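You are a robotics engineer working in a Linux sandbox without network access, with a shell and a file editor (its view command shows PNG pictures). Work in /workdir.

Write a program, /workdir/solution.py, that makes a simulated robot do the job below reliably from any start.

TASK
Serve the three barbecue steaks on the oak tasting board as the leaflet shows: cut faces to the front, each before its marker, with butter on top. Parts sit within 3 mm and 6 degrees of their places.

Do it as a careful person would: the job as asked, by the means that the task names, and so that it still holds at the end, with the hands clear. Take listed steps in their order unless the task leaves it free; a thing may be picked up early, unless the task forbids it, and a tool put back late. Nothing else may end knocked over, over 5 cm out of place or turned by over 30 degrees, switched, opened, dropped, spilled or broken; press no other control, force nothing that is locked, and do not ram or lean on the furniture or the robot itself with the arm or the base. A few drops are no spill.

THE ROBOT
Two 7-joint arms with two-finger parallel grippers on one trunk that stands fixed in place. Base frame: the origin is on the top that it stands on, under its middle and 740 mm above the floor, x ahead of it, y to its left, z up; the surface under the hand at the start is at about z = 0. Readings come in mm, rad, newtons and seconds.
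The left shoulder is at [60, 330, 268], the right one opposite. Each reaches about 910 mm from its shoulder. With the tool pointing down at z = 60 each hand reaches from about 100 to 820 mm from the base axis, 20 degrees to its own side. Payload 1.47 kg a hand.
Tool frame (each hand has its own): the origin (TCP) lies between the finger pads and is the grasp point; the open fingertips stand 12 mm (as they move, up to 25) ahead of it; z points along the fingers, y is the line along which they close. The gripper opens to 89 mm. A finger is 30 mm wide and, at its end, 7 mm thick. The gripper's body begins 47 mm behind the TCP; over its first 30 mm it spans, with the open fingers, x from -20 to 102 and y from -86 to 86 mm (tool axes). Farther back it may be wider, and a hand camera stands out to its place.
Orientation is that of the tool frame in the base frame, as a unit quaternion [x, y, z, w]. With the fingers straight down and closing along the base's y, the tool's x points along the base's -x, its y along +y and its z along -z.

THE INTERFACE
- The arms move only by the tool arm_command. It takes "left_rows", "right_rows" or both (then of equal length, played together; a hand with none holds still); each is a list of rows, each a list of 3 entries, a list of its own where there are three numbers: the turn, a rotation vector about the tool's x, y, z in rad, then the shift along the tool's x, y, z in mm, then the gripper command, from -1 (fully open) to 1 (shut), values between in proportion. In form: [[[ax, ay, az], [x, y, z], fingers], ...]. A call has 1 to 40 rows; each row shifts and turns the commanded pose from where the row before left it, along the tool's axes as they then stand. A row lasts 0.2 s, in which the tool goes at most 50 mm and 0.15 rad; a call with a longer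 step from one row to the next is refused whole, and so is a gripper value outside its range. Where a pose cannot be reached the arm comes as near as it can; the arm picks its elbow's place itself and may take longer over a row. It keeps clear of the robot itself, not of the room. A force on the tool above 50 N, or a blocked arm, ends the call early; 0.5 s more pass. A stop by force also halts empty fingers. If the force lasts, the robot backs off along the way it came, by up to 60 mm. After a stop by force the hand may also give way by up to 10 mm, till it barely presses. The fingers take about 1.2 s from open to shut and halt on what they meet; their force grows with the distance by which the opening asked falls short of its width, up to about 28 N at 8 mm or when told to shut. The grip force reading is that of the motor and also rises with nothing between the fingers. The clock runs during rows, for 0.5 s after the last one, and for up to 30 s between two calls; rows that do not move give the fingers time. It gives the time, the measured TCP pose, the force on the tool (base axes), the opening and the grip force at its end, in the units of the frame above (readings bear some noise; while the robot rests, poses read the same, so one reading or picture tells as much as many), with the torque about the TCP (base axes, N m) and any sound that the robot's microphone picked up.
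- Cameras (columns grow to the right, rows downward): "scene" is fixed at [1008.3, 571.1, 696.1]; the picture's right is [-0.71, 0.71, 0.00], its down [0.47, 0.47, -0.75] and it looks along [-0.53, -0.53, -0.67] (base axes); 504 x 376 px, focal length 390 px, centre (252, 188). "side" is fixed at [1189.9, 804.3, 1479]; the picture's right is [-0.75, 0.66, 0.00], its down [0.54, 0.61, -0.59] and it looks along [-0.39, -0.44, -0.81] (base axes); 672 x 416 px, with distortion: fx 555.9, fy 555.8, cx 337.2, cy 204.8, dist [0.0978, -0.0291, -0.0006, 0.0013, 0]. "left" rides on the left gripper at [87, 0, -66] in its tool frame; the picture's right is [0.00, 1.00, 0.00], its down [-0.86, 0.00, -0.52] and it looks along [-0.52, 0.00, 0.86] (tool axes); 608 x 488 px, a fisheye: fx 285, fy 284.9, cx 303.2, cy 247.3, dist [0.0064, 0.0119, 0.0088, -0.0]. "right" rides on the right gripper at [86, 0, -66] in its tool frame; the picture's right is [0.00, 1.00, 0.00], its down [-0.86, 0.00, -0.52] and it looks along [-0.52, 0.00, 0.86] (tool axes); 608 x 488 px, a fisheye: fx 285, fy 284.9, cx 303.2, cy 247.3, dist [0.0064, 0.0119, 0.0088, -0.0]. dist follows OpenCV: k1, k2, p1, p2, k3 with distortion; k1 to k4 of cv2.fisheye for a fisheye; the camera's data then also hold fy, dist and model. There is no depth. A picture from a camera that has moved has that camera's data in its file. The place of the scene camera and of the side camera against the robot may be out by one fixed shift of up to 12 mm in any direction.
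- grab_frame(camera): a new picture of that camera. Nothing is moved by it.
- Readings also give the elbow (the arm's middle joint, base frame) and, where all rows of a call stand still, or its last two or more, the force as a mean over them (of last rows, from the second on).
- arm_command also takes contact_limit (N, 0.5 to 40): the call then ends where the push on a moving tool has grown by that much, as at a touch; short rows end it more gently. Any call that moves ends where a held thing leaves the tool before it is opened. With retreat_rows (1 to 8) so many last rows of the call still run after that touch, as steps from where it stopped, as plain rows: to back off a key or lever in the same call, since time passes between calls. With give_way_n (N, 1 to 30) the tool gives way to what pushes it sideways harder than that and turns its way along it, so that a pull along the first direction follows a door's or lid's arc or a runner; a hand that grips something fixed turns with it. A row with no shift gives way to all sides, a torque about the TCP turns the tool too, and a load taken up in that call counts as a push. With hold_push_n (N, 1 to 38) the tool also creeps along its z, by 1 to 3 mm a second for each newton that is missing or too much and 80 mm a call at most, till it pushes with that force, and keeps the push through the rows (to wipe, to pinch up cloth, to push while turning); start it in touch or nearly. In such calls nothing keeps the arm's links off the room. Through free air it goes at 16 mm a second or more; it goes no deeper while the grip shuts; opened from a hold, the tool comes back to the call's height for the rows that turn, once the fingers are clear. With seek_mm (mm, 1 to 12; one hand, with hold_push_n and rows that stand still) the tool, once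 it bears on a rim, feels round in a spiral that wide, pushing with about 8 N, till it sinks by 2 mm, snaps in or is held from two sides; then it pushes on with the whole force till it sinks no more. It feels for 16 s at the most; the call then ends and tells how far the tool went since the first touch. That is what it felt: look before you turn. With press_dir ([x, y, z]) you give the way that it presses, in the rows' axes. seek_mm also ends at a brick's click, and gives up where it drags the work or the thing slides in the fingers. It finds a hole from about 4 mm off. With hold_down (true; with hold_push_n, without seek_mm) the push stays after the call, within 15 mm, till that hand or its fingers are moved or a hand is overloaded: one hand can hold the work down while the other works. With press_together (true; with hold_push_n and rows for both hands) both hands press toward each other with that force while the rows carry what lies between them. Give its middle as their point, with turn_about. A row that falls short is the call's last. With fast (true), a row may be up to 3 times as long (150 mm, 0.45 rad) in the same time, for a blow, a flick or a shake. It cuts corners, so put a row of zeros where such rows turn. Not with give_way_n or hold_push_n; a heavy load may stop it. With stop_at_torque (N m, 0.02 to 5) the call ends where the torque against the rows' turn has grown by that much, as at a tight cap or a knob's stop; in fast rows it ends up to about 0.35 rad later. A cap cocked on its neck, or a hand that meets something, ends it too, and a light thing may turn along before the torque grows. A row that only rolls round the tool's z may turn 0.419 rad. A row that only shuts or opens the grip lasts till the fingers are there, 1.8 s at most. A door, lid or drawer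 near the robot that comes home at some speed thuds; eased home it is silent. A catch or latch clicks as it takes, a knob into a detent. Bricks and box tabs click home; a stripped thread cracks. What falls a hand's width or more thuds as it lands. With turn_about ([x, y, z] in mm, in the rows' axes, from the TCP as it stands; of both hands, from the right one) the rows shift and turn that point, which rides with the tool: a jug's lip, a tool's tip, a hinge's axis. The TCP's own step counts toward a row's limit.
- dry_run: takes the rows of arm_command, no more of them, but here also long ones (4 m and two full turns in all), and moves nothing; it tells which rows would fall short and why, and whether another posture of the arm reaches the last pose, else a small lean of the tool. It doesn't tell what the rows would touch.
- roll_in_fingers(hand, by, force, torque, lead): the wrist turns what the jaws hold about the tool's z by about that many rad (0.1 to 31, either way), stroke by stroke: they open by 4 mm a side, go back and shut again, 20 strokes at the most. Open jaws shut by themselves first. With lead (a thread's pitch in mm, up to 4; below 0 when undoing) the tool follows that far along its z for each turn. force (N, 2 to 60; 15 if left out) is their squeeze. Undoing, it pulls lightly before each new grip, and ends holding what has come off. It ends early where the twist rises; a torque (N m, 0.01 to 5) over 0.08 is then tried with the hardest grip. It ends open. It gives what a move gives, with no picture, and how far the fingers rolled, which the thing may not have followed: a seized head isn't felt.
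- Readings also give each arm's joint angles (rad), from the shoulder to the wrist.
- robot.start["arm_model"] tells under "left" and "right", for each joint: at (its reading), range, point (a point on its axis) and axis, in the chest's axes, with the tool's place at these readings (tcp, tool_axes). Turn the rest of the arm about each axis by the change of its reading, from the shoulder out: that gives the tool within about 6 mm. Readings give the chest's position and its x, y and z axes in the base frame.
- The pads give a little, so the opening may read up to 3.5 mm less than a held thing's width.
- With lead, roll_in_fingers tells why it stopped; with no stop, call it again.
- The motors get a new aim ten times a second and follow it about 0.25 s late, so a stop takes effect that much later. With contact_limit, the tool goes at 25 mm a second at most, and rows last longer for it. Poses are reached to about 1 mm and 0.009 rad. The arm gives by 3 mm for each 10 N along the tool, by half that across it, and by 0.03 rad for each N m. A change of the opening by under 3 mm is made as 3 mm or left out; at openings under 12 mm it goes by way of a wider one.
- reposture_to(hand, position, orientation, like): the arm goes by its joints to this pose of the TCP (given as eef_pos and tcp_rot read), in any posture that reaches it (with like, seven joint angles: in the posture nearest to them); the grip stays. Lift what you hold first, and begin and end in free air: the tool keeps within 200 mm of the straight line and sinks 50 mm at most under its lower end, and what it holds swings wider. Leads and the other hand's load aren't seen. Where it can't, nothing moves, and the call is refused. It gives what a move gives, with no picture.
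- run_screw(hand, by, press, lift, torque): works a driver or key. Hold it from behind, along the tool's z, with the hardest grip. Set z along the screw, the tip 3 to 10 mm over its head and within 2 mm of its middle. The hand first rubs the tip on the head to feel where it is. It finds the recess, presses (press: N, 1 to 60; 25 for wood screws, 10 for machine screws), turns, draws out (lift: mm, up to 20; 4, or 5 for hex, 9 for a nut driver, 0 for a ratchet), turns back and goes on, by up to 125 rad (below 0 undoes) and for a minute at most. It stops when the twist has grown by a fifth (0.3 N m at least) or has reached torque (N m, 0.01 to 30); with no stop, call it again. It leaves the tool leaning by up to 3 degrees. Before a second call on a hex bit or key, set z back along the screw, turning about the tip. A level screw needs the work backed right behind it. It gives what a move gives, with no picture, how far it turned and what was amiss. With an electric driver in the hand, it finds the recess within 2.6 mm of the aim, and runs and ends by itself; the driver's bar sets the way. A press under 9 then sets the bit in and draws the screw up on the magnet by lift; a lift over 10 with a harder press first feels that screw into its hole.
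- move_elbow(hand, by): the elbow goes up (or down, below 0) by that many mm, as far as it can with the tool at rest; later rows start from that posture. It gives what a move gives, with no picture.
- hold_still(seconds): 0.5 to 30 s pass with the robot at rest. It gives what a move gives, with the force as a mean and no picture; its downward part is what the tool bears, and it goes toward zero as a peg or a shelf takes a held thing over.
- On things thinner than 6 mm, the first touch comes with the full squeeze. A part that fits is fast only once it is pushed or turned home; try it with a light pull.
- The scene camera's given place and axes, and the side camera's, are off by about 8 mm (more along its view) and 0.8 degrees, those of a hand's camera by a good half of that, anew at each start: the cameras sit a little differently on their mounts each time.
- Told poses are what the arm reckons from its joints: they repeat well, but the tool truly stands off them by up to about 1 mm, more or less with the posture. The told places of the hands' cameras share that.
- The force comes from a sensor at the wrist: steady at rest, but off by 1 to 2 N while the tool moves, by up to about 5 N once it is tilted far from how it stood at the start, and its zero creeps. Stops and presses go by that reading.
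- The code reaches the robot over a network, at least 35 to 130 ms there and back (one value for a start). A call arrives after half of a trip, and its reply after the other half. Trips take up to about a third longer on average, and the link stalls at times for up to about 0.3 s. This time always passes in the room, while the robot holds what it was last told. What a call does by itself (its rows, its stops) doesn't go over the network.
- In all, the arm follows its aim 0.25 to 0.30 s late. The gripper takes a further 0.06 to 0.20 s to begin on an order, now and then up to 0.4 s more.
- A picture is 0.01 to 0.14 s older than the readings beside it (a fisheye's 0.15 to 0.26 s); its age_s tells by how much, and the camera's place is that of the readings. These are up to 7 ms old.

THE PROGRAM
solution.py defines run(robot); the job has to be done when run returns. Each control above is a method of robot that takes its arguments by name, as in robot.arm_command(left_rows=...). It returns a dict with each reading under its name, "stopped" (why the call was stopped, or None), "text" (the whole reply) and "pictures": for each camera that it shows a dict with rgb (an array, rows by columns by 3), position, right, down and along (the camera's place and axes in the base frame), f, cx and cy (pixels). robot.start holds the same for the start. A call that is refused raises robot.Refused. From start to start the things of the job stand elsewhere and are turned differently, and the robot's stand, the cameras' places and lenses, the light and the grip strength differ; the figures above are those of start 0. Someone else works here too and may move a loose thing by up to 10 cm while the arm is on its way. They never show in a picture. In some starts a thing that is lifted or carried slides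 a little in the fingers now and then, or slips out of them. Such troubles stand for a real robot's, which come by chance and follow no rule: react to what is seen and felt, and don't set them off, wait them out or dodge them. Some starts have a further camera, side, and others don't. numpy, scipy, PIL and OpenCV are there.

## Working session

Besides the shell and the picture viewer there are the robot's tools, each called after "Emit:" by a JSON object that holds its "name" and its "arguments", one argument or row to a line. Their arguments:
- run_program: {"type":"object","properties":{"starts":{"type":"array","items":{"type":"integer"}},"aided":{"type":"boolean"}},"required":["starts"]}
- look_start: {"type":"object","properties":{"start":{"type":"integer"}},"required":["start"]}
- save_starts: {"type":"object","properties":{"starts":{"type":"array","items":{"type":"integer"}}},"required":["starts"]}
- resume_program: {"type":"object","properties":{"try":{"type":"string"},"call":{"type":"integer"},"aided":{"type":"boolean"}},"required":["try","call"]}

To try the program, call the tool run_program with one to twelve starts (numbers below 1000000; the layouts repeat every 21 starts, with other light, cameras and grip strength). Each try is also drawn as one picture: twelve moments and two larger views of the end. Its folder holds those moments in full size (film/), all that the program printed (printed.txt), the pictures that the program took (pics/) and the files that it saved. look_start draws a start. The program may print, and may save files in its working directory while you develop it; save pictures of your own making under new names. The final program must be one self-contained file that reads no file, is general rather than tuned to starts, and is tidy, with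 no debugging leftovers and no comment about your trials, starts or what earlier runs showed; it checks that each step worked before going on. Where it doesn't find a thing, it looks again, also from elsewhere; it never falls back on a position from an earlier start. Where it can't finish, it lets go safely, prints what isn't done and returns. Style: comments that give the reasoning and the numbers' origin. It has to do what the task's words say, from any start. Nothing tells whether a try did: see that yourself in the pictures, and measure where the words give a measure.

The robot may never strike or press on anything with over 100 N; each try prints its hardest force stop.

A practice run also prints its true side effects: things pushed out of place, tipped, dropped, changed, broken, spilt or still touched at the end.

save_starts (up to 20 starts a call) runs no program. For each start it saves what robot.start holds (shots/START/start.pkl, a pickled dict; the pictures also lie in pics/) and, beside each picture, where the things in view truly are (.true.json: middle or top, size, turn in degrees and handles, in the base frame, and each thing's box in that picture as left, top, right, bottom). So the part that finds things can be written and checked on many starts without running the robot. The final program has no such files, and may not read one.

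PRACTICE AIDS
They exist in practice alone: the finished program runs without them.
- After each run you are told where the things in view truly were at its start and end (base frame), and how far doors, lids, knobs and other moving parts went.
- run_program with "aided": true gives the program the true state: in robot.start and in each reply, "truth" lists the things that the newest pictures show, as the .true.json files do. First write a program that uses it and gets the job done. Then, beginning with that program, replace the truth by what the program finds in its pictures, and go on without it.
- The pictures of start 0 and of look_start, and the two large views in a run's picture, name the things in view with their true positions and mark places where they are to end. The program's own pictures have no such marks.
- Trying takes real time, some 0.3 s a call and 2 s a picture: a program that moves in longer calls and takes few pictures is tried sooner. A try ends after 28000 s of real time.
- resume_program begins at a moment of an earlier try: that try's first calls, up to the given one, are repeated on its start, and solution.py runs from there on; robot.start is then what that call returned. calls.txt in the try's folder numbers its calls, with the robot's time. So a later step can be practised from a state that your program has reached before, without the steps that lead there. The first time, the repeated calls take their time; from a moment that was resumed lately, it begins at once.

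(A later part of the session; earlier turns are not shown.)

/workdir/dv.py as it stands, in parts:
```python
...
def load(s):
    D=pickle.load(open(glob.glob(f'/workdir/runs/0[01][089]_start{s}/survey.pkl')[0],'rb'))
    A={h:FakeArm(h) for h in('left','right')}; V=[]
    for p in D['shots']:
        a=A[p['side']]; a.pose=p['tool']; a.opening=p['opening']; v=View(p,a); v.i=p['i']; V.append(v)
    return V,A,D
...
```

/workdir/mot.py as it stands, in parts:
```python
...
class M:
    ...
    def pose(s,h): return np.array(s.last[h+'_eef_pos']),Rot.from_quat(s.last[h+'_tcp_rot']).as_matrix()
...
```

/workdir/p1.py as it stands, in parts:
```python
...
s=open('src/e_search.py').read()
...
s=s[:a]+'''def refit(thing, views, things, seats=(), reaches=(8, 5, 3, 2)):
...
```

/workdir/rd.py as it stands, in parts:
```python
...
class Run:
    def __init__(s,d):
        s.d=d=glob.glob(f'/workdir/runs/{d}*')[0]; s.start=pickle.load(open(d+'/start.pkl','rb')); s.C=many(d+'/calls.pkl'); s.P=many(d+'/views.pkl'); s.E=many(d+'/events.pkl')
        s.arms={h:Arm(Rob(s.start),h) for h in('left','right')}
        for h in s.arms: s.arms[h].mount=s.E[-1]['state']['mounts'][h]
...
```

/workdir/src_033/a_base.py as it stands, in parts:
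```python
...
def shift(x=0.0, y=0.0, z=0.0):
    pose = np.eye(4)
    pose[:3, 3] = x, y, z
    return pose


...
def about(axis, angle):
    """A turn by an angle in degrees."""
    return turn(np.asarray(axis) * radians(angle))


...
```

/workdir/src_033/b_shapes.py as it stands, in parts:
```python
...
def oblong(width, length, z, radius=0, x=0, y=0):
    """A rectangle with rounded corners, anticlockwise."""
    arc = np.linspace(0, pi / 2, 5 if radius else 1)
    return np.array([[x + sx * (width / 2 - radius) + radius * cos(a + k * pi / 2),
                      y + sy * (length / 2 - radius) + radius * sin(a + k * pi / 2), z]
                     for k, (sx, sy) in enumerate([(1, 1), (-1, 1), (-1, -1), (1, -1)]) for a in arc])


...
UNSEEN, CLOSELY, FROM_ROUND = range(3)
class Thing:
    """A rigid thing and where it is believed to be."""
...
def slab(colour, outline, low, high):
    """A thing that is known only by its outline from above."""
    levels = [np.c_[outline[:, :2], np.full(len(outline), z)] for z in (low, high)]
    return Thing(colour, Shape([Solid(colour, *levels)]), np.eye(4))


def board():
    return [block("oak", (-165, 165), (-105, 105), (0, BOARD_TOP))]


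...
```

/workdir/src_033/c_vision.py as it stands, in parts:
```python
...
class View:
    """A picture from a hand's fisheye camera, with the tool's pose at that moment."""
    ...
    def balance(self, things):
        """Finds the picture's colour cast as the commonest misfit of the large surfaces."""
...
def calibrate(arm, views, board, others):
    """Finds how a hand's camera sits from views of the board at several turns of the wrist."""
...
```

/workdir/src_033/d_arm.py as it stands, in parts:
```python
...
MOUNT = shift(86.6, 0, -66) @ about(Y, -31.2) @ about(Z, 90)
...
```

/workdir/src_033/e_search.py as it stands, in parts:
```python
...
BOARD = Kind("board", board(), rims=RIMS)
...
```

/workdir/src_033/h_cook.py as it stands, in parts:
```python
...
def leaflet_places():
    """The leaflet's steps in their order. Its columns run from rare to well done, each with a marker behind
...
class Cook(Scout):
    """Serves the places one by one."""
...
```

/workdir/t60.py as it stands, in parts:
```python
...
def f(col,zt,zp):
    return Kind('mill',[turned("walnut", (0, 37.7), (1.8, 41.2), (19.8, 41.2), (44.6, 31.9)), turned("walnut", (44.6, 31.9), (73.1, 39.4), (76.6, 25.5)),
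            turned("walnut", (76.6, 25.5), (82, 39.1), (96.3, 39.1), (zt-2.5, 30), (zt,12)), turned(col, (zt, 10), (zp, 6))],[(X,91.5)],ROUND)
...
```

```bash
cd /workdir && sed -n 1000,1382p solution.py
```

```text
            chosen.append(place)
    return chosen


def turns(vectors):
    poses = np.tile(np.eye(4), (len(vectors), 1, 1))
    poses[:, :3, :3] = Rotation.from_rotvec(vectors).as_matrix()
    return poses


def settle(kind, attitude, wobble, seed, views, known):
    """The pose near a seed that best explains the colours: random tries, drawn ever closer round the best."""
    corners, count = moved(attitude, kind.corners - kind.middle), 200
    spread = np.ptp(corners[:, :2], axis=0).max() / 4
    # The leaflet stands at the back, to be read from the front.
    yaws = RANDOM.normal(pi / 2, 0.2, (count, 1)) if kind is LEAFLET else RANDOM.uniform(-pi, pi, (count, 1))
    poses = turns(yaws * Z) @ attitude
    poses[:, :2, 3] = seed[:2] + RANDOM.normal(0, spread * 0.7, (count, 2))
    loose = kind not in LARGE
    floor = np.maximum(ground(poses[:, :3, 3], known), 0) * loose
    floor[::2] = np.minimum(floor[::2], 10)  # it may stand in a holder or pocket, not on it
    poses[:, 2, 3] = floor - corners[:, 2].min()
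    for scale in (1, 0.6, 0.35, 0.2, 0):
        merit = paint(kind, poses @ shift(*-kind.middle), views)[0]
        best = np.argsort(-merit)[:8]
        if not scale:
            return poses[best[0]] @ shift(*-kind.middle), merit[best[0]]
        poses = np.tile(poses[best], (12, 1, 1))
        jitter = RANDOM.normal(0, scale, (len(poses), 6)) * (np.arange(len(poses)) >= 8)[:, None]
        poses[:, :3, :3] = turns(jitter[:, 3:] * [wobble * loose, wobble * loose, 0.3])[:, :3, :3] @ poses[:, :3, :3]
        poses[:, :3, 3] += jitter[:, :3] * [spread / 2, spread / 2, 3 * loose]


def spun(kind, pose, angle):
    """A pose turned about the thing's own axis."""
    return pose @ shift(*kind.middle) @ about(Z, angle) @ shift(*-kind.middle)


def odds(thing, views):
    """Mean log odds, over the pixels that a thing should cover, that it is there."""
    merit, area = paint(thing.shape, thing.pose[None], views)
    return merit[0] / (area[0] + 100)


def candidates(kind, count, views, known, region, fallen):
    """Fitted guesses for a kind, each with a mark for how well edges and colours agree, and its views."""
    large = kind in LARGE
    slack = (30, 30, 0.3, 0.1, 0.1, 8) if large else (5, 5, 4, 15, 15, 10)
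    for seed in seeds(kind, views, known, region)[:count + 3]:
        near = best_views(views, seed, 5)
        starts = [(attitude, 0.04) for attitude in kind.attitudes[:1] + kind.attitudes]
        starts += [(attitude, 0.25) for attitude in kind.tumbles() if fallen and not large]
        tries = sorted((settle(kind, *start, seed, near, known) for start in starts), key=lambda item: -item[1])
        poses = [pose for pose, merit in tries[:7 if fallen else 3] if merit > 0.6 * tries[0][1] or large]
        if fallen and not large:  # a shadow or a dark pocket beside it may have drawn the colours' guess aside
            poses += [shift(*step) @ pose for pose in poses[:1] for step in circle(24, 0)[::4]]
        if kind is LEAFLET:  # the white arms beside it make its colour a poor guide along its width
            poses = [pose @ shift(x) for pose in poses for x in (-80, 0, 80)]
        for pose in poses:
            rough = Thing(kind.name, kind, pose)
            fit(rough, near, known, slack, (32, 22, 14, 9, 6) if large else (7,))
            for angle in (0, 180) if kind.fold == 1 else (0,):
                thing = Thing(kind.name, kind, spun(kind, rough.pose, angle))
                share = fit(thing, near, known, slack, (5, 3, 2))
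                # A tray's holder is small, so a tie goes to the usual way round, with the holder at the back.
                mark = share + 0.2 * odds(thing, near) + 0.03 * thing.pose[1, 0] * (kind in TRAYS)
                foot = moved(thing.pose, kind.corners)[:, 2].min()
                rests = ground(thing.centre[None], known) > -1 and (large or foot > -6)
                # A right guess has about half of its edges or more, a wrong one only some by chance. The board is
                # first looked for with cameras whose errors are not yet known, so its edges fit badly.
                if rests and mark > 0.55 and share > (0.1 if kind is BOARD else 0.35 if large else 0.25):
                    yield mark, thing, near


def overlap(a, b):
    """Whether two guesses claim the same room."""
    return any(np.mean(q.outside(moved(p.pose, p.shape.skin)) < 1) > 0.25 for p, q in ((a, b), (b, a)))


def search(kinds, views, known, region=EVERYWHERE, fallen=False):
    """Looks for one thing of each kind in the list; gives those that it finds."""
    found = []
    for family in FAMILIES:
        wanted = [kind for kind in kinds if kind in family]
        if not wanted:
            continue
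        for view in views:
            view.expect(known + found)
        guesses = [guess for kind in dict.fromkeys(wanted)
                   for guess in candidates(kind, len(wanted), views, known + found, region, fallen)]
        best = []
        for _, thing, near in sorted(guesses, key=lambda guess: -guess[0]):
            if len(best) < len(wanted) and not any(overlap(thing, other) for other, _ in best):
                best.append((thing, near))
        namings = [[Thing(kind.name, kind, thing.pose) for kind, (thing, _) in zip(order, best)]
                   for order in itertools.permutations(wanted, len(best))]
        found += max(namings, key=lambda things: sum(odds(thing, near) for thing, (_, near) in zip(things, best)))
    return found


def refit(thing, views, things, seats=(), reaches=(8, 5, 3, 2)):
    """Fits a part anew and gives the share of its edges that were found.

    A free fit is unsure of height and tilt, so the part is taken to rest flat on a level top, or in one of the
    seats (each a pose, and whether a pocket holds it there), wherever that explains the views about as well.
    """
    others, before = [other for other in things if other is not thing], thing.pose
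    kind, share = thing.shape, fit(thing, views, others, (3, 3, 2, 6, 6, 4), reaches)
    up = max((same[:3, :3] @ attitude[2, :3] for same in kind.equivalents(thing.pose) for attitude in kind.attitudes),
             key=lambda direction: direction[2])
    flat = shift(*thing.centre) @ turn(swing(up, Z)) @ shift(*-thing.centre) @ thing.pose
    corners = moved(flat, (kind.corners - kind.middle) * 1.05 + kind.middle)
    foot = moved(flat, kind.corners)[:, 2].min()
    levels = ground(np.vstack([thing.centre, corners[corners[:, 2] < foot + 2]]), others)

    def resting(pose, pocket):
        guess = Thing(kind.name, kind, pose)
        if pocket:
            return fit(guess, views, others, (0.5, 0.5, 0.5, 1, 1, 0.6), (2.5, 2)), guess.pose
        return fit(guess, views, others, (3, 3, 0.05, 0.01, 0.01, 4), reaches[1:]), guess.pose

    rests = [(0.75 * share, thing.pose)]
    if up[2] > cos(radians(12)) and levels.max() - 1 < levels[0] < 12 and abs(foot - levels[0]) < 6:
        rests.append(resting(shift(z=levels[0] - foot) @ flat, False))
    for seat, pocket in seats:
        if np.all(np.less(kind.off(thing.pose, seat), (7, 12))):
            rests.append(resting(seat if pocket else shift(z=seat[2, 3] - flat[2, 3]) @ flat, pocket))
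        elif kind.off(before, seat)[0] < 3:
            rests.append(resting(seat if pocket else before, pocket))
    agreed, thing.pose = max(rests, key=lambda rest: rest[0])
    return max(agreed, share)


def flecked(thing, height, views):
    """Whether the butter's face at this height shows dark flecks; None if no view has it clear and near."""
    face = moved(thing.pose, np.vstack([circle(diameter, height) for diameter in np.arange(1, 18, 1.5)]))
    normal, darkest = unit(face.mean(0) - thing.centre), []
    for view in best_views(views, face.mean(0), 4):
        eye = view.eye[:3, 3]
        clear = np.all(first_hits(eye, face, [view.hand, thing])[1] == 1)
        if clear and normal @ unit(eye - thing.centre) > 0.45 and norm(eye - thing.centre) < 230:
            # Shadows shade the face smoothly; only the flecks are darker than their near surroundings.
            red = view.rgb[..., 0]
            around = cv2.morphologyEx(red, cv2.MORPH_CLOSE, np.ones((5, 5), np.uint8))
            column, row = np.round(view.project(face)).astype(int).T
            darkest.append(np.percentile(red[row, column] / np.maximum(around[row, column], 1), 2))
    return min(darkest) < 0.9 if darkest else None


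def turn_flecks_up(thing, views):
    """The butter looks the same either way up but for its flecks; turns its pose over if they say so."""
    if flecked(thing, 12, views) is not True and (flecked(thing, 0, views) or flecked(thing, 12, views) is False):
        thing.pose = thing.pose @ shift(z=12) @ about(X, 180)


# ---------------------------------------------------------------- planning

class Relief:
    """Heights of everything on the table, widened by 2, 8 and 16 mm for three grades of clearance."""

    CELL, LOW, HIGH = 2, np.array([100, -800]), np.array([800, 800])

    def __init__(self, things):
        grid = np.mgrid[self.LOW[0]:self.HIGH[0]:self.CELL, self.LOW[1]:self.HIGH[1]:self.CELL].transpose(1, 2, 0)
        heights = np.zeros(grid.shape[:2], np.float32)
        for thing in things:
            if thing.name != "table":
                low, high = np.sort(self.cells(moved(thing.pose, thing.shape.corners)), axis=0)[[0, -1]]
                window = np.s_[low[0]:high[0] + 1, low[1]:high[1] + 1]
                tops = ground(grid[window].reshape(-1, 2), [thing]).reshape(heights[window].shape)
                heights[window] = np.maximum(heights[window], tops)
        self.heights = {radius: cv2.dilate(heights, cv2.getStructuringElement(cv2.MORPH_ELLIPSE, (radius + 1,) * 2))
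                        for radius in (0, 2, 8, 16)}

    def cells(self, points):
        return ((np.clip(points[..., :2], self.LOW, self.HIGH - self.CELL) - self.LOW) / self.CELL + 0.5).astype(int)

    def under(self, points, radius):
        cells = self.cells(points)
        return self.heights[radius][cells[..., 0], cells[..., 1]]

    def room(self, poses, points, radius):
        """For each pose, how far the lowest of the points that ride on it is above the relief."""
        poses = np.float32(poses)
        placed = np.float32(points) @ poses[:, :3, :3].transpose(0, 2, 1) + poses[:, None, :3, 3]
        return (placed[..., 2] - self.under(placed, radius)).min(1)


@lru_cache(maxsize=None)
def hand_points(opening):
    """Points on the edges of the finger pads, and points on the rest of the hand."""
    def wire(solids, spacing):
        return np.vstack([np.linspace(a, b, ceil(norm(a - b) / spacing) + 1)
                          for solid in solids for a, b in solid.edges])

    solids = gripper(opening)
    rest = np.vstack([wire(solids[4:-1], 14)] + [solid.skin(18) for solid in solids[4:]])
    return np.unique(wire(solids[:4], 5), axis=0), rest[np.unique(rest // 6, axis=0, return_index=True)[1]]


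class Grip:
    """A way to hold a part: between which faces (axis, width), where, and how far the fingertips may go past that."""

    def __init__(self, axis, width, height, depths, shut=None, cost=0.0, thin=False):
        self.axis, self.width, self.centre, self.depths, self.cost = axis, width, height * Z, depths, cost
        self.thin = thin  # the pads only get at a narrow edge: with their tips, or with a corner if the hand leans
        self.soft = shut is not None
        self.shut = shut if self.soft else max(width - 8, 0)  # 8 mm short of the width gives the full squeeze
        self.wide = max(width + 10, 16)

    def holds(self, opening):
        """Whether an opening shows that the jaws have halted on the part; the pads give by a few mm."""
        return (self.shut + 0.6 if self.soft else self.width - 2.5) < opening < self.width + 3

    def tools(self, both_ways):
        """Tool poses in the part's frame, pitched and shifted in steps, each with a cost for being unusual."""
        base, poses, costs = turn(swing(Y, self.axis)), [], []
        flips = (0, 180) if both_ways or self.axis is Z else (0,)
        sides = (0, -10, 10, -15, 15) if self.thin else (0, -5, 5, -10, 10)
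        for flip, pitch, side, depth in itertools.product(flips, range(-180, 180, 15), sides, self.depths):
            poses.append(shift(*self.centre) @ base @ about(Z, flip) @ about(Y, pitch) @ DOWN
                         @ shift(side, 0, depth - fingertip(self.width)))
            costs.append(self.cost + abs(side) / 10 + self.depths.index(depth) / 2)
        return np.array(poses), np.array(costs)


# A deep grip lets a part slide a long way before it is lost, but the fingertips have to stay above the pocket or
# the dish's rim when the part is seated. Steak and butter dent from 7 N on, so the jaws are asked for only a little
# less than their width, which squeezes them with about 5 N. The later grips serve for parts that lie on their side.
GRIPS = {DISH: [Grip(X, 58, 14, (5, 3, 1))], BUTTER: [Grip(X, 24, 6, (3.5, 1.5, -0.5), shut=21)],
         BOTTLE: [Grip(Y, 32, 77, (9, 4, 0)), Grip(X, 56, 49, (11, 7, 4), cost=0.7),
                  Grip(X, 56, 76, (11, 7, 4), cost=0.7), Grip(X, 56, 16, (11, 7, 4), cost=1.5)],
         MILL: [Grip(X, 38, 74, (12, 6)), Grip(X, 37, 49, (12, 8, 5), cost=0.3), Grip(X, 38, 91, (12, 8, 5), cost=1),
                Grip(X, 42, 12, (12, 8, 5), cost=1)],
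         BRUSH: [Grip(X, 22, 118, (22, 14, 6)), Grip(X, 12, 62, (5, 3), cost=1)],
         **{kind: [Grip(X, 44, 20, (4.5, 2.5, 0.5), shut=41.4), Grip(Y, 73, 2, (10, 7, 4), shut=70.4, cost=3)]
            for kind in STEAKS},
         **{kind: [Grip(Y, 4, 42, (14, 6, -1)), Grip(Y, 4, 12, (4,), cost=2),
                   Grip(X, 46, 52, (8, 0), cost=2, thin=True), Grip(X, 24, 20, (0,), cost=3, thin=True),
                   Grip(X, 24, 7, (0,), cost=4, thin=True), Grip(Z, 64, 32, (0, -3), cost=4, thin=True)]
            for kind in MARKERS},
         **{kind: [Grip(X, 44, 23, (12, 9, 6))] for kind in DIPS}}


class Holds:
    """All ways to hold a part at any of some poses, with what they cost for leaning and for coming near things."""

    def __init__(self, kind, poses, others, lean_cost=0.5, alike=True):
        self.poses = np.array(poses)
        around = Relief(others)
        beside = Relief(others + [Thing(kind.name, kind, poses[0])]) if alike else around
        self.rise = 50 if np.ptp(moved(poses[0], kind.corners)[:, 2]) < 70 else 80
        self.styles, tools, costs = [], [], []
        for grip in GRIPS[kind]:
            local, unusual = grip.tools(kind.fold == 1)
            self.styles += [(grip, tool) for tool in local]
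            tools.append(self.poses @ local[:, None])
            tilt = np.degrees(np.arccos(np.clip(-tools[-1][..., 2, 2], -1, 1)))
            cost = np.where(tilt < 62, unusual[:, None] / 2 + lean_cost * (tilt / 20 + (tilt / 50) ** 2), np.inf)
            (pads, rest), (shut_pads, _) = hand_points(grip.wide), hand_points(grip.width)
            # The first four clearances are a must; the last two, which are wider, are only worth a little.
            for relief, points, radius, need, price in (
                    (around, shut_pads, 2, 0.7, np.inf), (beside, pads, 2, 0.7, np.inf), (around, rest, 8, 5, np.inf),
                    (beside, rest, 0, 3, np.inf), (around, pads, 8, 0.7, 0.4), (around, rest, 16, 8, 0.6)):
                still = np.isfinite(cost)
                cost[still] += np.where(relief.room(tools[-1][still], points, radius) > need, 0, price)
            costs.append(cost)
        self.tools, self.costs, self.relief = np.vstack(tools), np.vstack(costs), around

    def best(self, arm, style):
        """The cost and the part's pose for the handiest way in which an arm can use a style."""
        least, pose = np.inf, None
        for k in np.argsort(self.costs[style]):
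            cost, tool = self.costs[style, k], self.tools[style, k]
            if cost >= least:
                break
            if arm.reaches(tool) and arm.reaches(shift(z=self.rise) @ tool):
                joints = arm.posture(tool)
                cost += 0.06 * joints[6] ** 2 + max(0, 1 - arm.elbow_room(joints) / 15)
                cost += 2 * arm.shuns(tool)
                if cost < least and self.forearm_clear(arm.chain(joints)[1]):
                    least, pose = cost, self.poses[k]
        return least, pose

    def forearm_clear(self, points):
        line = np.vstack([np.linspace(points[3], points[4], 12), points[5]])
        return self.relief.room(np.array([shift(x, y) for x in (-45, 45) for y in (-45, 45)]), line, 16).min() > 75


class Route:
    """One arm's cheapest way to take a part from one pose to another without changing its grip."""

    def __init__(self, thing, picks, places, arms, place=None):
        self.thing, self.place, self.cost = thing, place, np.inf
        bounds = picks.costs.min(1) + places.costs.min(1)
        for style in np.argsort(bounds):
            if bounds[style] + 0.3 >= self.cost:
                break
            for arm in arms:
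                cost, start = picks.best(arm, style)
                more, goal = places.best(arm, style) if start is not None else (np.inf, None)
                if goal is not None:
                    cost += more + norm(start[:3, 3] - arm.shoulder) / 1000
                    if cost < self.cost:
                        self.cost, self.arm, self.start, self.goal = cost, arm, start, goal
                        self.grip, self.tool = picks.styles[style]

    def plus(self, cost):
        self.cost += cost
        return self


def cheapest(routes):
    return min(routes, key=lambda route: route.cost)


def free_spots(kind, things, near):
    """Two level, empty places for a part, near a point; a tall part is best kept a hand's width from all else."""
    spots = np.mgrid[330:680:25, -640:641:25].reshape(2, -1).T
    relief = Relief(things)

    def round_spots(radius):
        return spots[:, None] + np.vstack([circle(2 * r, 0)[:, :2] for r in np.linspace(5, radius, ceil(radius / 20))])

    def open_within(radius):
        return relief.under(round_spots(radius), 16).max(1) < 12

    foot = round_spots(np.ptp(kind.corners, axis=0).max() / 2 + 15)
    level = relief.under(foot, 0).min(1)
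    free = (relief.under(foot, 8).max(1) < level + 1) & open_within(80)
    free &= ground(round_spots(110).reshape(-1, 2), things[:1]).reshape(len(spots), -1).min(1) > -1
    # An arm has the most ways to hold a part about 480 mm from its shoulder.
    stretch = abs(np.hypot(spots[:, 0] - 60, abs(spots[:, 1]) - 330) - 480)
    cramped = sum(150 * ~open_within(radius) for radius in (105, 135)) * (kind in TALL)
    chosen = []
    for k in np.argsort(norm(spots - near[:2], axis=1) + stretch + cramped):
        if free[k] and len(chosen) < 2 and all(norm(spots[k] - spot[:2]) > 100 for spot in chosen):
            chosen.append(np.r_[spots[k], level[k]])
    return chosen


def laid(kind, spot, attitude):
    """Poses at all headings for a part on a spot. One that will only fall into place there is let go 2 mm up."""
    corners = moved(attitude, kind.corners - kind.middle)
    height = 2 * (kind is BUTTER and lean(attitude) > 1) - corners[:, 2].min()
    flips = (0, 180) if lean(attitude) > 1 and kind.fold != 1 else (0,)
    return [shift(*spot + height * Z) @ about(Z, yaw) @ attitude @ about(Z, flip) @ shift(*-kind.middle)
            for yaw in range(0, 360, 30) for flip in flips]


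REGRIP = 1.5  # what setting a part down and taking it again costs, as much as leaning the hand by 15 degrees


def detour(thing, picks, others, arms, goals=None, target=None):
    """The cheapest first leg of a way over free spots: on to the goals, or just out of the way if there are none."""
    kind, stands = thing.shape, thing.shape not in (*MARKERS, BRUSH)
    spots = free_spots(kind, others + [thing], thing.centre)
    if goals:
        spots += [spot for spot in free_spots(kind, others, target[:3, 3])
                  if all(norm(spot - old) > 100 for old in spots)]

    def leg(start, end):
        return Route(thing, start, end, arms)

    def at(spot, attitude):
        return Holds(kind, laid(kind, spot, attitude), others, alike=False)

    def before(onward):
        """The leg that leaves the part just as the next one takes it up."""
        return leg(picks, Holds(kind, kind.equivalents(onward.start), others)).plus(onward.cost + REGRIP)

    routes = [leg(picks, picks).plus(np.inf)]
    for spot in spots:
        # Butter and steak are too low to be laid flat by a leaning hand, but they fall flat from 40 degrees.
        upright, finish = [at(spot, attitude) for attitude in kind.attitudes if stands and lean(attitude) < 60], 0
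        if goals and stands:
            onward = leg(upright[0], goals)
            finish = onward.cost + REGRIP
            if finish < np.inf and kind.fold != ROUND:
                routes.append(before(onward).plus(-REGRIP))  # any other heading may need one more move
        routes += [leg(picks, landing).plus(finish + (k > 0) / 2) for k, landing in enumerate(upright)]
        for attitude in kind.attitudes:
            if lean(attitude) > 60 and (lean(thing.pose) > 60 or not stands):
```

```bash
cd /workdir && cat rd.py; cat > near.py <<'EOF'
"""near.py RUN from to step out [cam]: contact sheet of a run's own pictures"""
import sys,glob,cv2,numpy as np
d='/workdir/runs/'+sys.argv[1]; fs={int(f.split('/')[-1].split('_')[0]):f for f in glob.glob(d+'/pics/*.png')}
ns=eval(sys.argv[2]); out=[]
for n in ns:
    if n in fs:
        im=cv2.imread(fs[n])[:400,54:554]; im=cv2.resize(im,(300,240),interpolation=cv2.INTER_AREA); cv2.putText(im,str(n)+fs[n].split('_')[-1][0],(4,18),0,.6,(0,255,255),2); out.append(im)
while len(out)%5: out.append(out[0]*0)
cv2.imwrite(f'/workdir/v/{sys.argv[3]}.png',np.vstack([np.hstack(out[i:i+5]) for i in range(0,len(out),5)]))
EOF
python near.py 033_start347 "range(26,66,2)" n347a; ls runs/033_start347/pics | sed -n 9,16p; cat runs/033_start347/pics/030_*.json
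```

```text
import pickle,numpy as np,glob
np.set_printoptions(precision=2,suppress=True,linewidth=220)
def many(p):
    o=[]
    with open(p,'rb') as f:
        while True:
            try:o.append(pickle.load(f))
            except EOFError: return o
exec(open('/workdir/dv.py').read())
class Rob:
    def __init__(s,start): s.start=start
class Run:
    def __init__(s,d):
        s.d=d=glob.glob(f'/workdir/runs/{d}*')[0]; s.start=pickle.load(open(d+'/start.pkl','rb')); s.C=many(d+'/calls.pkl'); s.P=many(d+'/views.pkl'); s.E=many(d+'/events.pkl')
        s.arms={h:Arm(Rob(s.start),h) for h in('left','right')}
        for h in s.arms: s.arms[h].mount=s.E[-1]['state']['mounts'][h]
    def things(s,state): return [Thing(n,KINDS[n] if c is None else Shape([Solid(n,c)]),p) for n,p,c in state['things']]
    def view(s,i,bal=True):
        p=dict(s.P[i]); p['rgb']=cv2.imdecode(p['png'],1); a=s.arms[p['side']]; a.pose=p['tool']; a.opening=p['opening']; v=View(p,a); v.T=s.things(p['state']); v.call=p['call']
        if bal: v.balance(v.T)
        return v
TN={'dish':'cast iron dish','well steak':'well done steak','butter':'herb butter round','well marker':'well done marker','barbecue dip':'barbecue sauce dip','chili dip':'chili flakes dip'}
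def true_of(truth,name,centre):
    c=[x for x in truth if x['name']==TN.get(name,name)]
    return min(c,key=lambda x:norm(centre-x['centre'])) if c else None
009_left.json
009_left.png
013_left.json
013_left.png
020_left.json
020_left.png
024_left.json
024_left.pngcat: 'runs/033_start347/pics/030_*.json': No such file or directory
```

View /workdir/v/n347a.png

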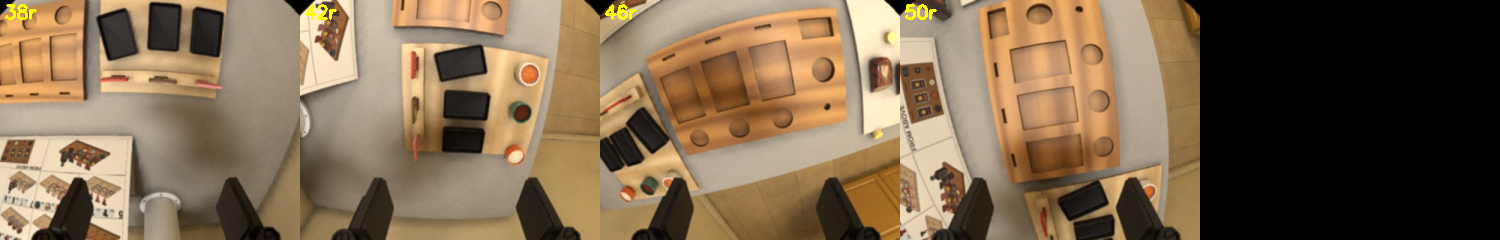

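```bash
cd /workdir && sed -i 's/^ns=eval(sys.argv\[2\]); out=\[\]/ns=[sorted(fs)[k] for k in eval(sys.argv[2]) if k<len(fs)]; out=[]/' near.py && python near.py 033_start347 "range(25,55)" n347a; python near.py 033_start346 "range(17,47)" n346a
```

```text
(no output)
```

View /workdir/v/n347a.png

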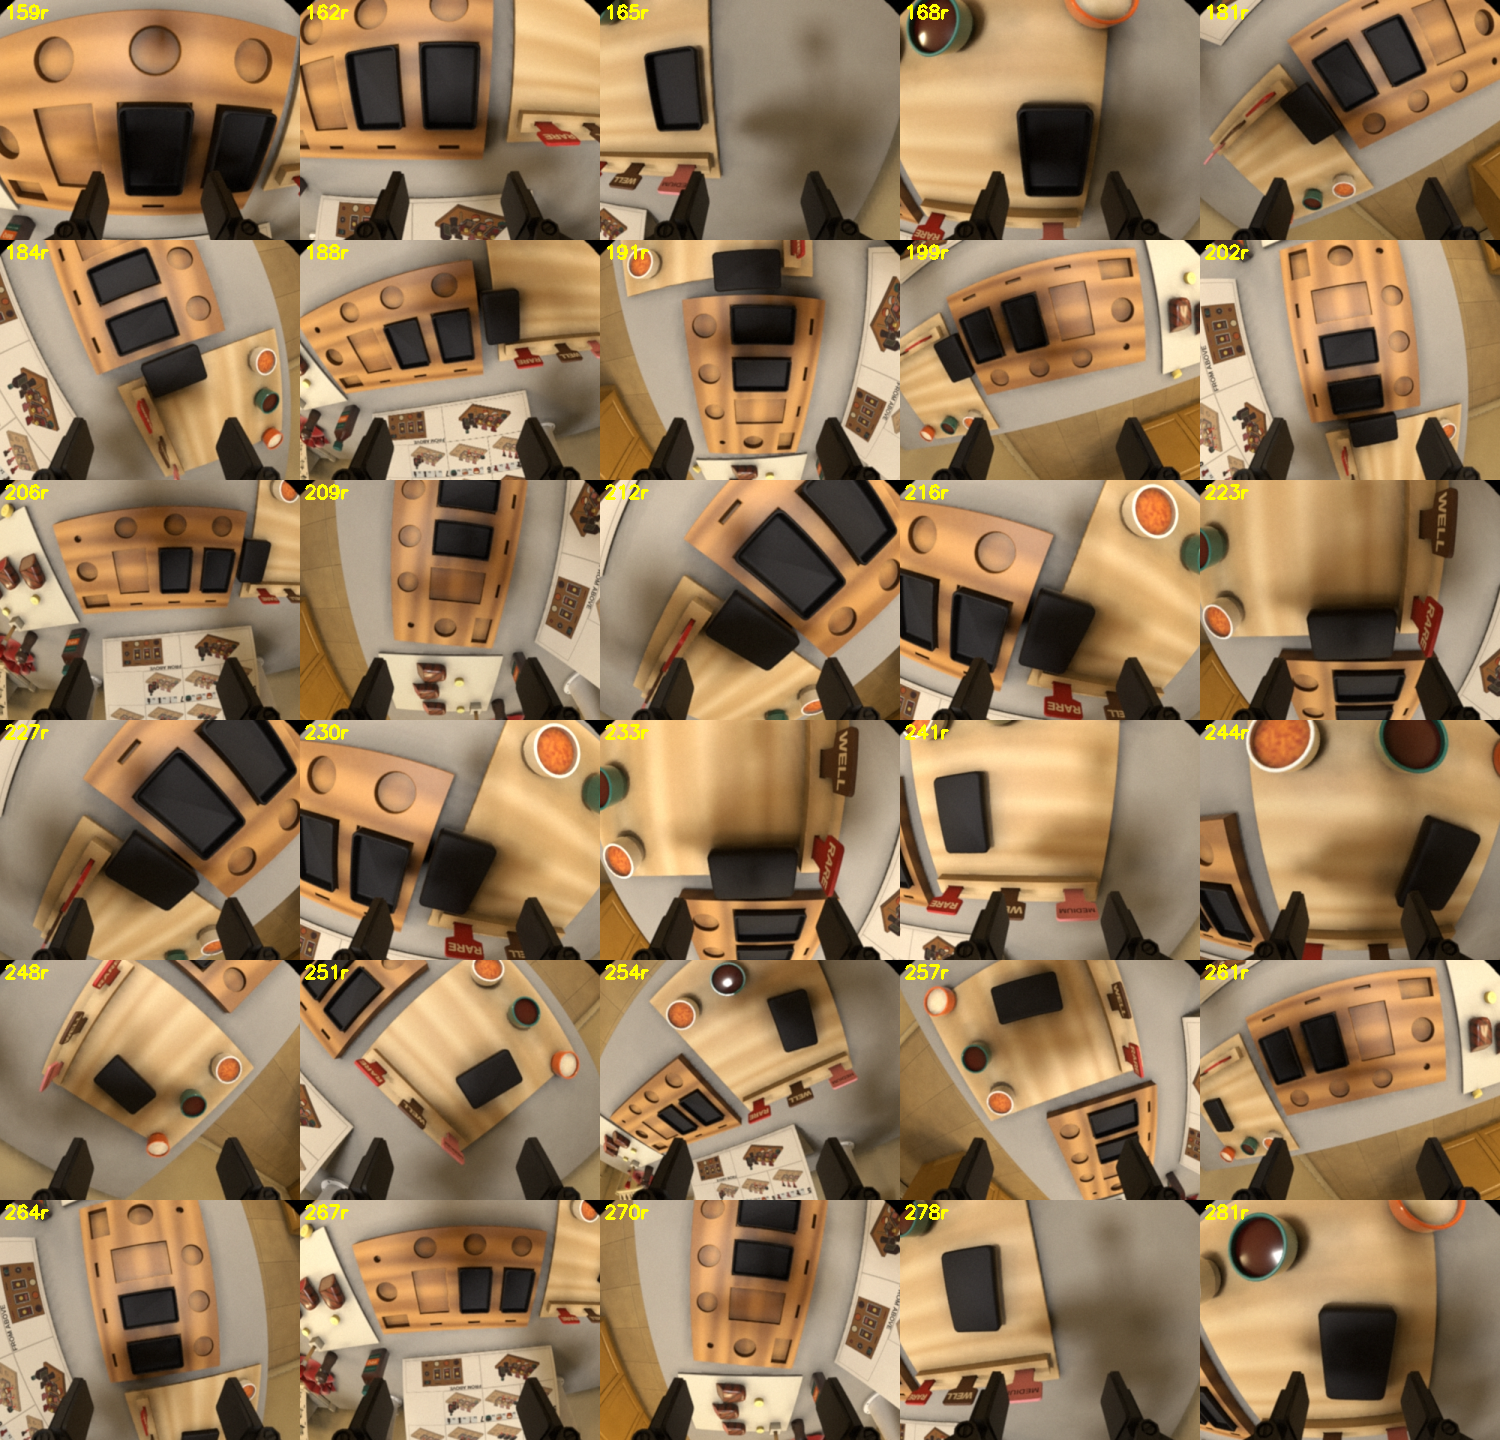

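View /workdir/v/n346a.png

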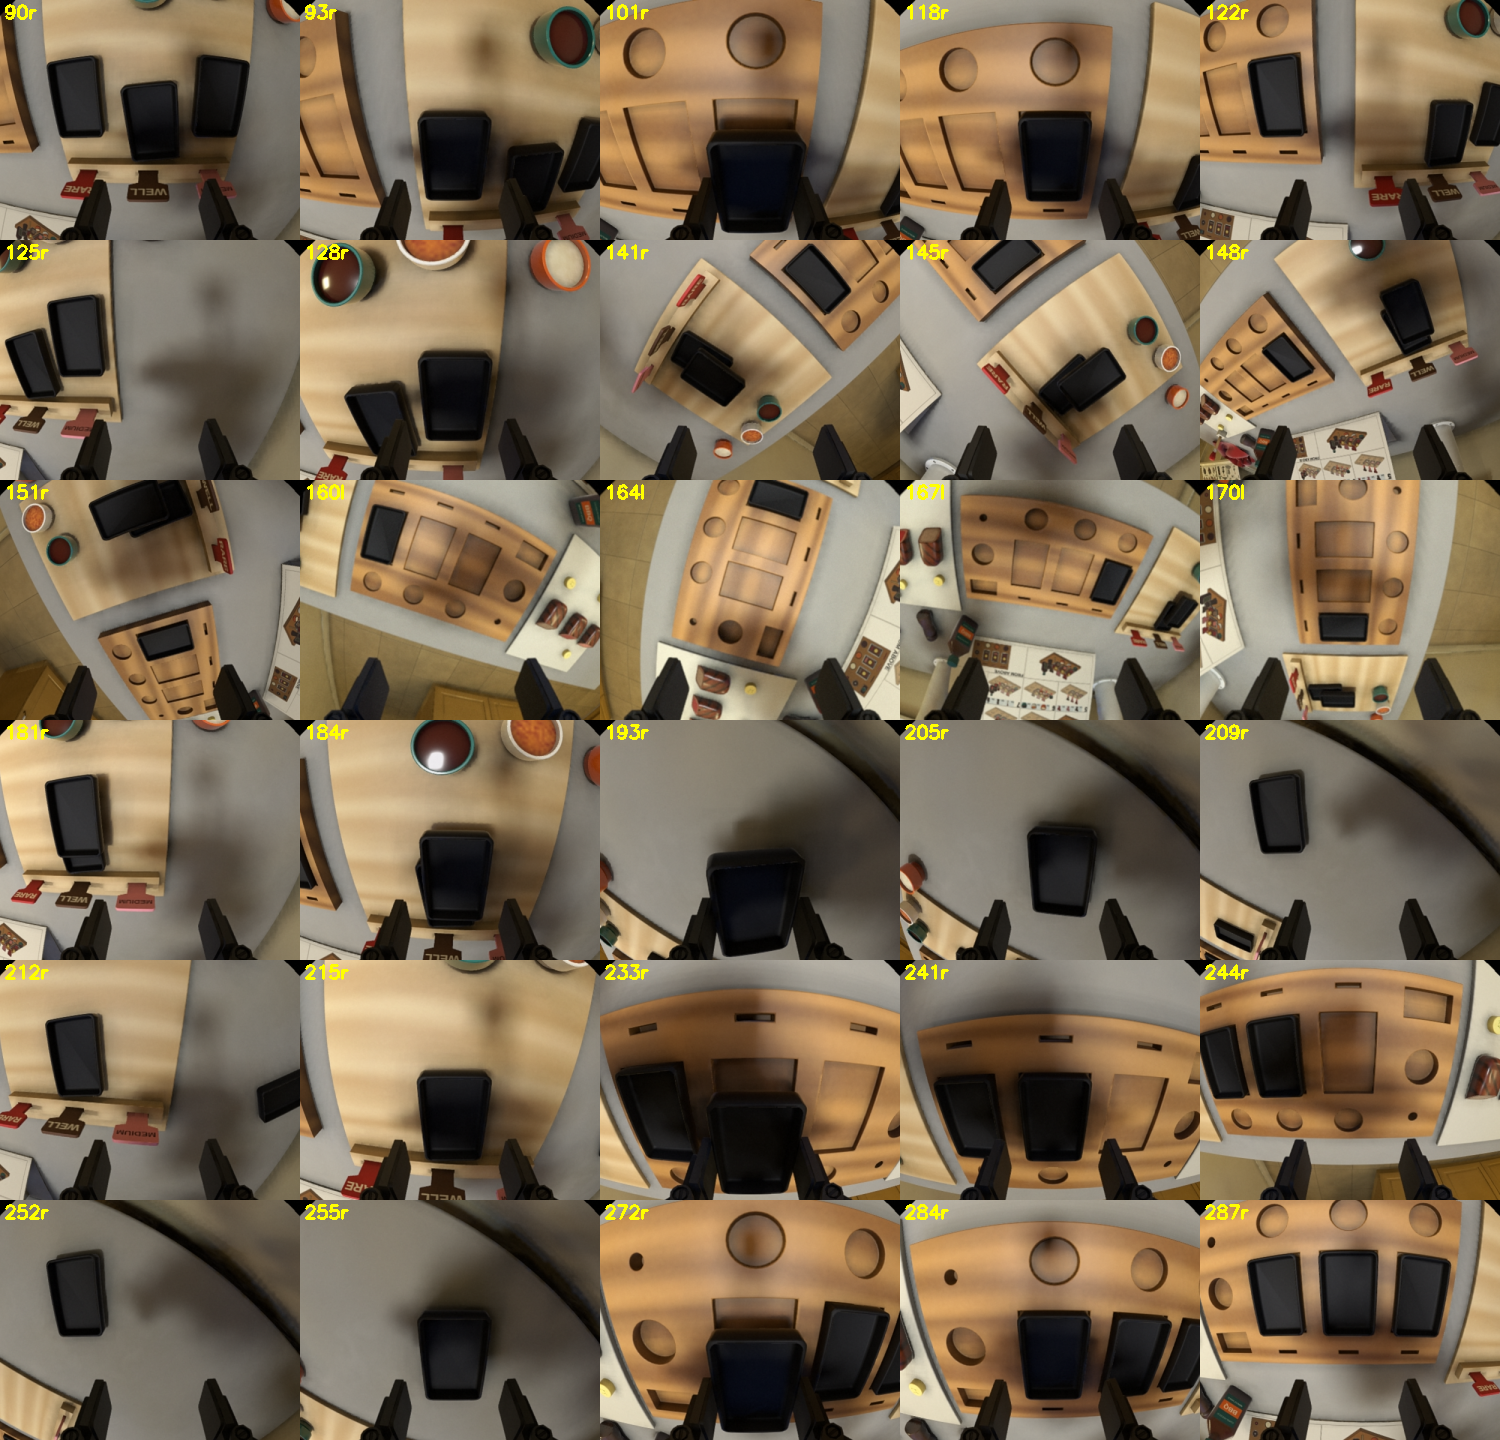

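```bash
cd /workdir && python - <<'EOF'
import cv2,glob,numpy as np
out=[]
for f in sorted(glob.glob('/workdir/runs/033_start346/film/*.png'))[3:]:
    im=cv2.imread(f); h,w=im.shape[:2]; im=cv2.resize(im,(500,375),interpolation=cv2.INTER_AREA); cv2.putText(im,f.split('/')[-1],(4,18),0,.6,(0,255,255),2); out.append(im)
cv2.imwrite('/workdir/v/f346.png',np.vstack([np.hstack(out[i:i+3]) for i in range(0,9,3)]))
EOF
awk '{print $1,$2,$4}' runs/033_start346/calls.txt | awk 'NR%100==0' | tr '\n' ';'
```

```text
100 202.4 arm_command;200 363.5 arm_command;300 508.9 arm_command;400 650.0 arm_command;500 802.3 arm_command;600 960.6 arm_command;700 1126.2 reposture_to;800 1274.0 arm_command;900 1425.3 reposture_to;1000 1576.2 arm_command;1100 1728.0 arm_command;1200 1873.1 hold_still;1300 2024.8 arm_command;1400 2175.6 grab_frame;1500 2329.7 arm_command;1600 2492.2 reposture_to;1700 2645.3 arm_command;1800 2832.0 arm_command;1900 2974.4 hold_still;2000 3176.3 grab_frame;2100 3348.4 arm_command;2200 3507.1 arm_command;2300 3643.6 arm_command;2400 3812.6 arm_command;2500 3971.7 arm_command;2600 4114.7 arm_command;2700 4280.1 arm_command;2800 4474.5 reposture_to;2900 4683.0 arm_command;
```

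View /workdir/v/f346.png

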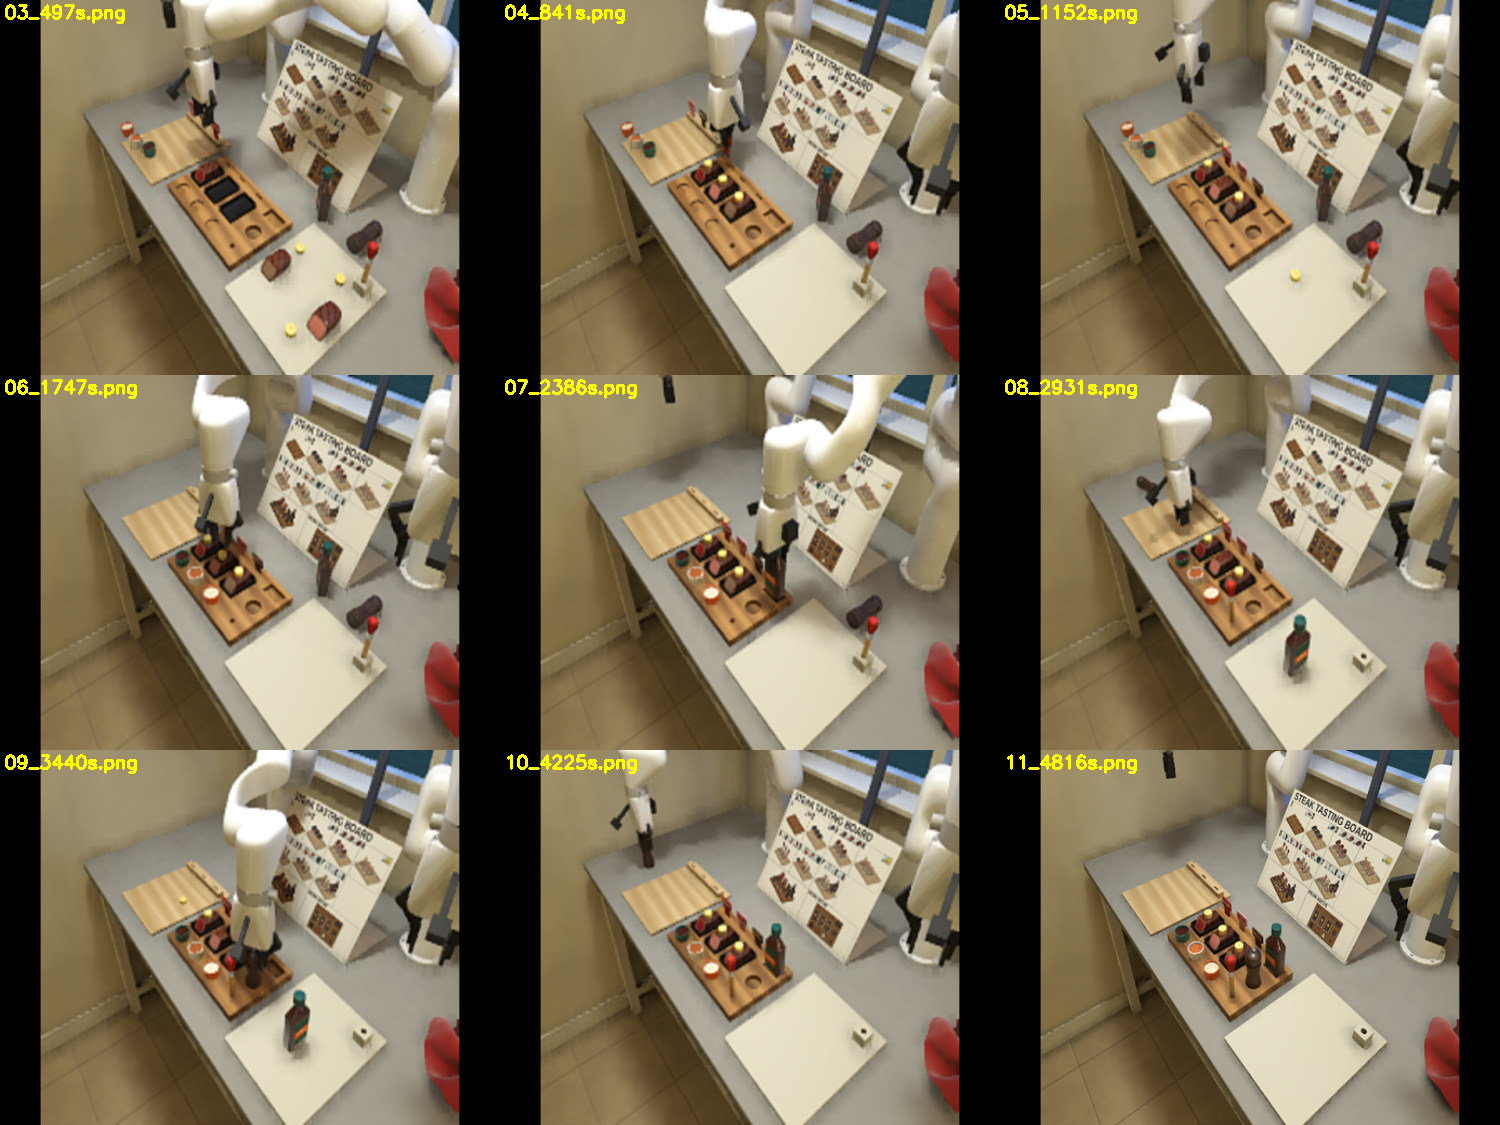

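```bash
cd /workdir && cat dv.py | head -30; cat > fin.py <<'EOF'
"""views from the pictures of a run that kept no log"""
from rd import *
import json,types
from PIL import Image
class Fin:
    def __init__(s,run,b):
        s.d='/workdir/runs/'+run; s.fs={int(f.split('/')[-1].split('_')[0]):f for f in glob.glob(s.d+'/pics/*.json') if not f.split('/')[-1].startswith('000')}; s.ns=sorted(s.fs)
        s.arms={h:types.SimpleNamespace(pose=None,load=None,opening=89,mount=MOUNT,side=h) for h in('left','right')}
        s.table=slab('table',oblong(1400,1400,0),-30,0); s.board=Thing('board',BOARD,shift(b[0],b[1],0)@about(Z,b[2]))
        for h,a in s.arms.items():
            V=[s.view(n,[s.table,s.board]) for n in s.ns[8:16] if h in s.fs[n]]; ok=calibrate(a,V,s.board,[s.table]); assert ok
    def view(s,n,T,opening=89):
        f=s.fs[n]; j=json.load(open(f)); j['rgb']=np.array(Image.open(f[:-4]+'png').convert('RGB')); e=shift(*j['position']); e[:3,:3]=Rotation.from_matrix(np.array([j['right'],j['down'],j['along']]).T).as_matrix()
        a=s.arms['left' if 'left' in f else 'right']; a.pose=e@inv(MOUNT); a.opening=opening; v=View(j,a); v.balance(T); v.n=n; return v
    def heights(s): return {n:json.load(open(s.fs[n]))['position'] for n in s.ns}
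    def scout(s,count):
        c=Cook.__new__(Cook); c.places=leaflet_places(); c.board=s.board; c.lost=[]; c.arms=list(s.arms.values())
        c.things=[s.table,s.board]+[Thing(p.kind.name,p.kind,s.board.pose@p.pose) for k,p in enumerate(c.places) if k in count]
        for t in c.things: t.checked=CLOSELY
        return c
EOF
export OMP_NUM_THREADS=1 OPENBLAS_NUM_THREADS=1; python - <<'EOF' 2>&1 | tail -30
from fin import *
F=Fin('033_start346',(543,14,91)); H=F.heights()
print(' '.join(f"{n}{'l' if 'left' in F.fs[n] else 'r'}:{p[2]:.0f}" for n,p in H.items() if 280<n<900))
EOF
```

```text
# dev loader: executes the source parts into this namespace
import os,glob,pickle,json,time,sys
for _f in sorted(glob.glob('/workdir/src/*.py')): exec(compile(open(_f).read(),_f,'exec'))
from devlib import save,grid,up,shots,cal0,tcp,ortho
np.set_printoptions(precision=2,suppress=True,linewidth=200)
class FakeArm:
    def __init__(s,side): s.side=side; s.mount=MOUNT; s.load=None
def load(s):
    D=pickle.load(open(glob.glob(f'/workdir/runs/0[01][089]_start{s}/survey.pkl')[0],'rb'))
    A={h:FakeArm(h) for h in('left','right')}; V=[]
    for p in D['shots']:
        a=A[p['side']]; a.pose=p['tool']; a.opening=p['opening']; v=View(p,a); v.i=p['i']; V.append(v)
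    return V,A,D
def old(run):
    m=pickle.load(open('/workdir/v/mount0.pkl','rb')); A={h:FakeArm(h) for h in m}; V=[]
    for p in shots(run):
        h=p['cam']; a=A[h]; a.mount=m[h][1]; a.pose=m[h][0]@tcp(p); a.opening=p['state'][h+'_opening']; v=View(p,a); v.tag=p['tag']
        v.tools={k:m[k][0]@tcp(p,k) for k in m}; v.openings={k:p['state'][k+'_opening'] for k in m}; V.append(v)
    return V
def draw(v,things,k=2,crop=None,size=None,color=(0,255,0),gain=1,im=None):
    if im is None: im=up(np.clip(255*(v.rgb/255.)**(1/gain),0,255).astype(np.uint8),k)
    for t in things:
        e=moved(inv(t.pose),v.eye[:3,3])
        E=[s.outline(e) for s in t.shape.solids]+[np.stack([r,np.roll(r,1,0)],1) for r in t.shape.rims]
        for a,b in np.vstack(E):
            n=int(norm(a-b)/6)+2; P=moved(t.pose,np.linspace(a,b,n))
            if (moved(inv(v.eye),P)[:,2]<0).any(): continue
            cv2.polylines(im,[np.int32((v.project(P)+.5)*k*8-4)],False,color,1,cv2.LINE_AA,3)
    if crop is not None:
        uv=v.project(moved(crop.pose,crop.shape.corners)); c=(uv.min(0)+uv.max(0))/2; r=(uv.max(0)-uv.min(0)).max()/2+12
284r:152 287r:201 298l:205 301l:155 316l:154 328l:165 332l:216 339l:204 342l:155 353l:156 365l:166 368l:216 371l:204 375l:154 385l:154 398l:166 401l:216 404l:193 407l:143 414l:157 430l:181 433l:231 436l:192 439l:143 450l:158 458l:183 461l:233 470l:195 475l:121 494l:270 497l:271 500l:270 503l:270 510l:307 513l:307 517l:307 520l:306 527l:194 530l:142 541l:158 554l:183 557l:233 561r:231 564r:180 572r:174 585r:175 588r:225 591r:231 594r:182 603r:175 615r:174 618r:225 621r:231 624r:181 636r:172 639r:189 651r:189 654r:240 658l:235 661l:184 671l:118 680l:143 683l:193 687r:174 690r:175 693r:175 702l:192 705l:143 712l:158 720l:185 723l:235 726l:233 729l:183 737l:119 745l:143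 748l:192 759r:174 762r:175 769r:175 781l:194 784l:143 791l:158 803l:182 806l:231 810r:200 813r:149 824r:144 836r:155 839r:205 842r:200 845r:149 856r:143 867r:155 870r:204 873r:191 876r:140 889r:142
```

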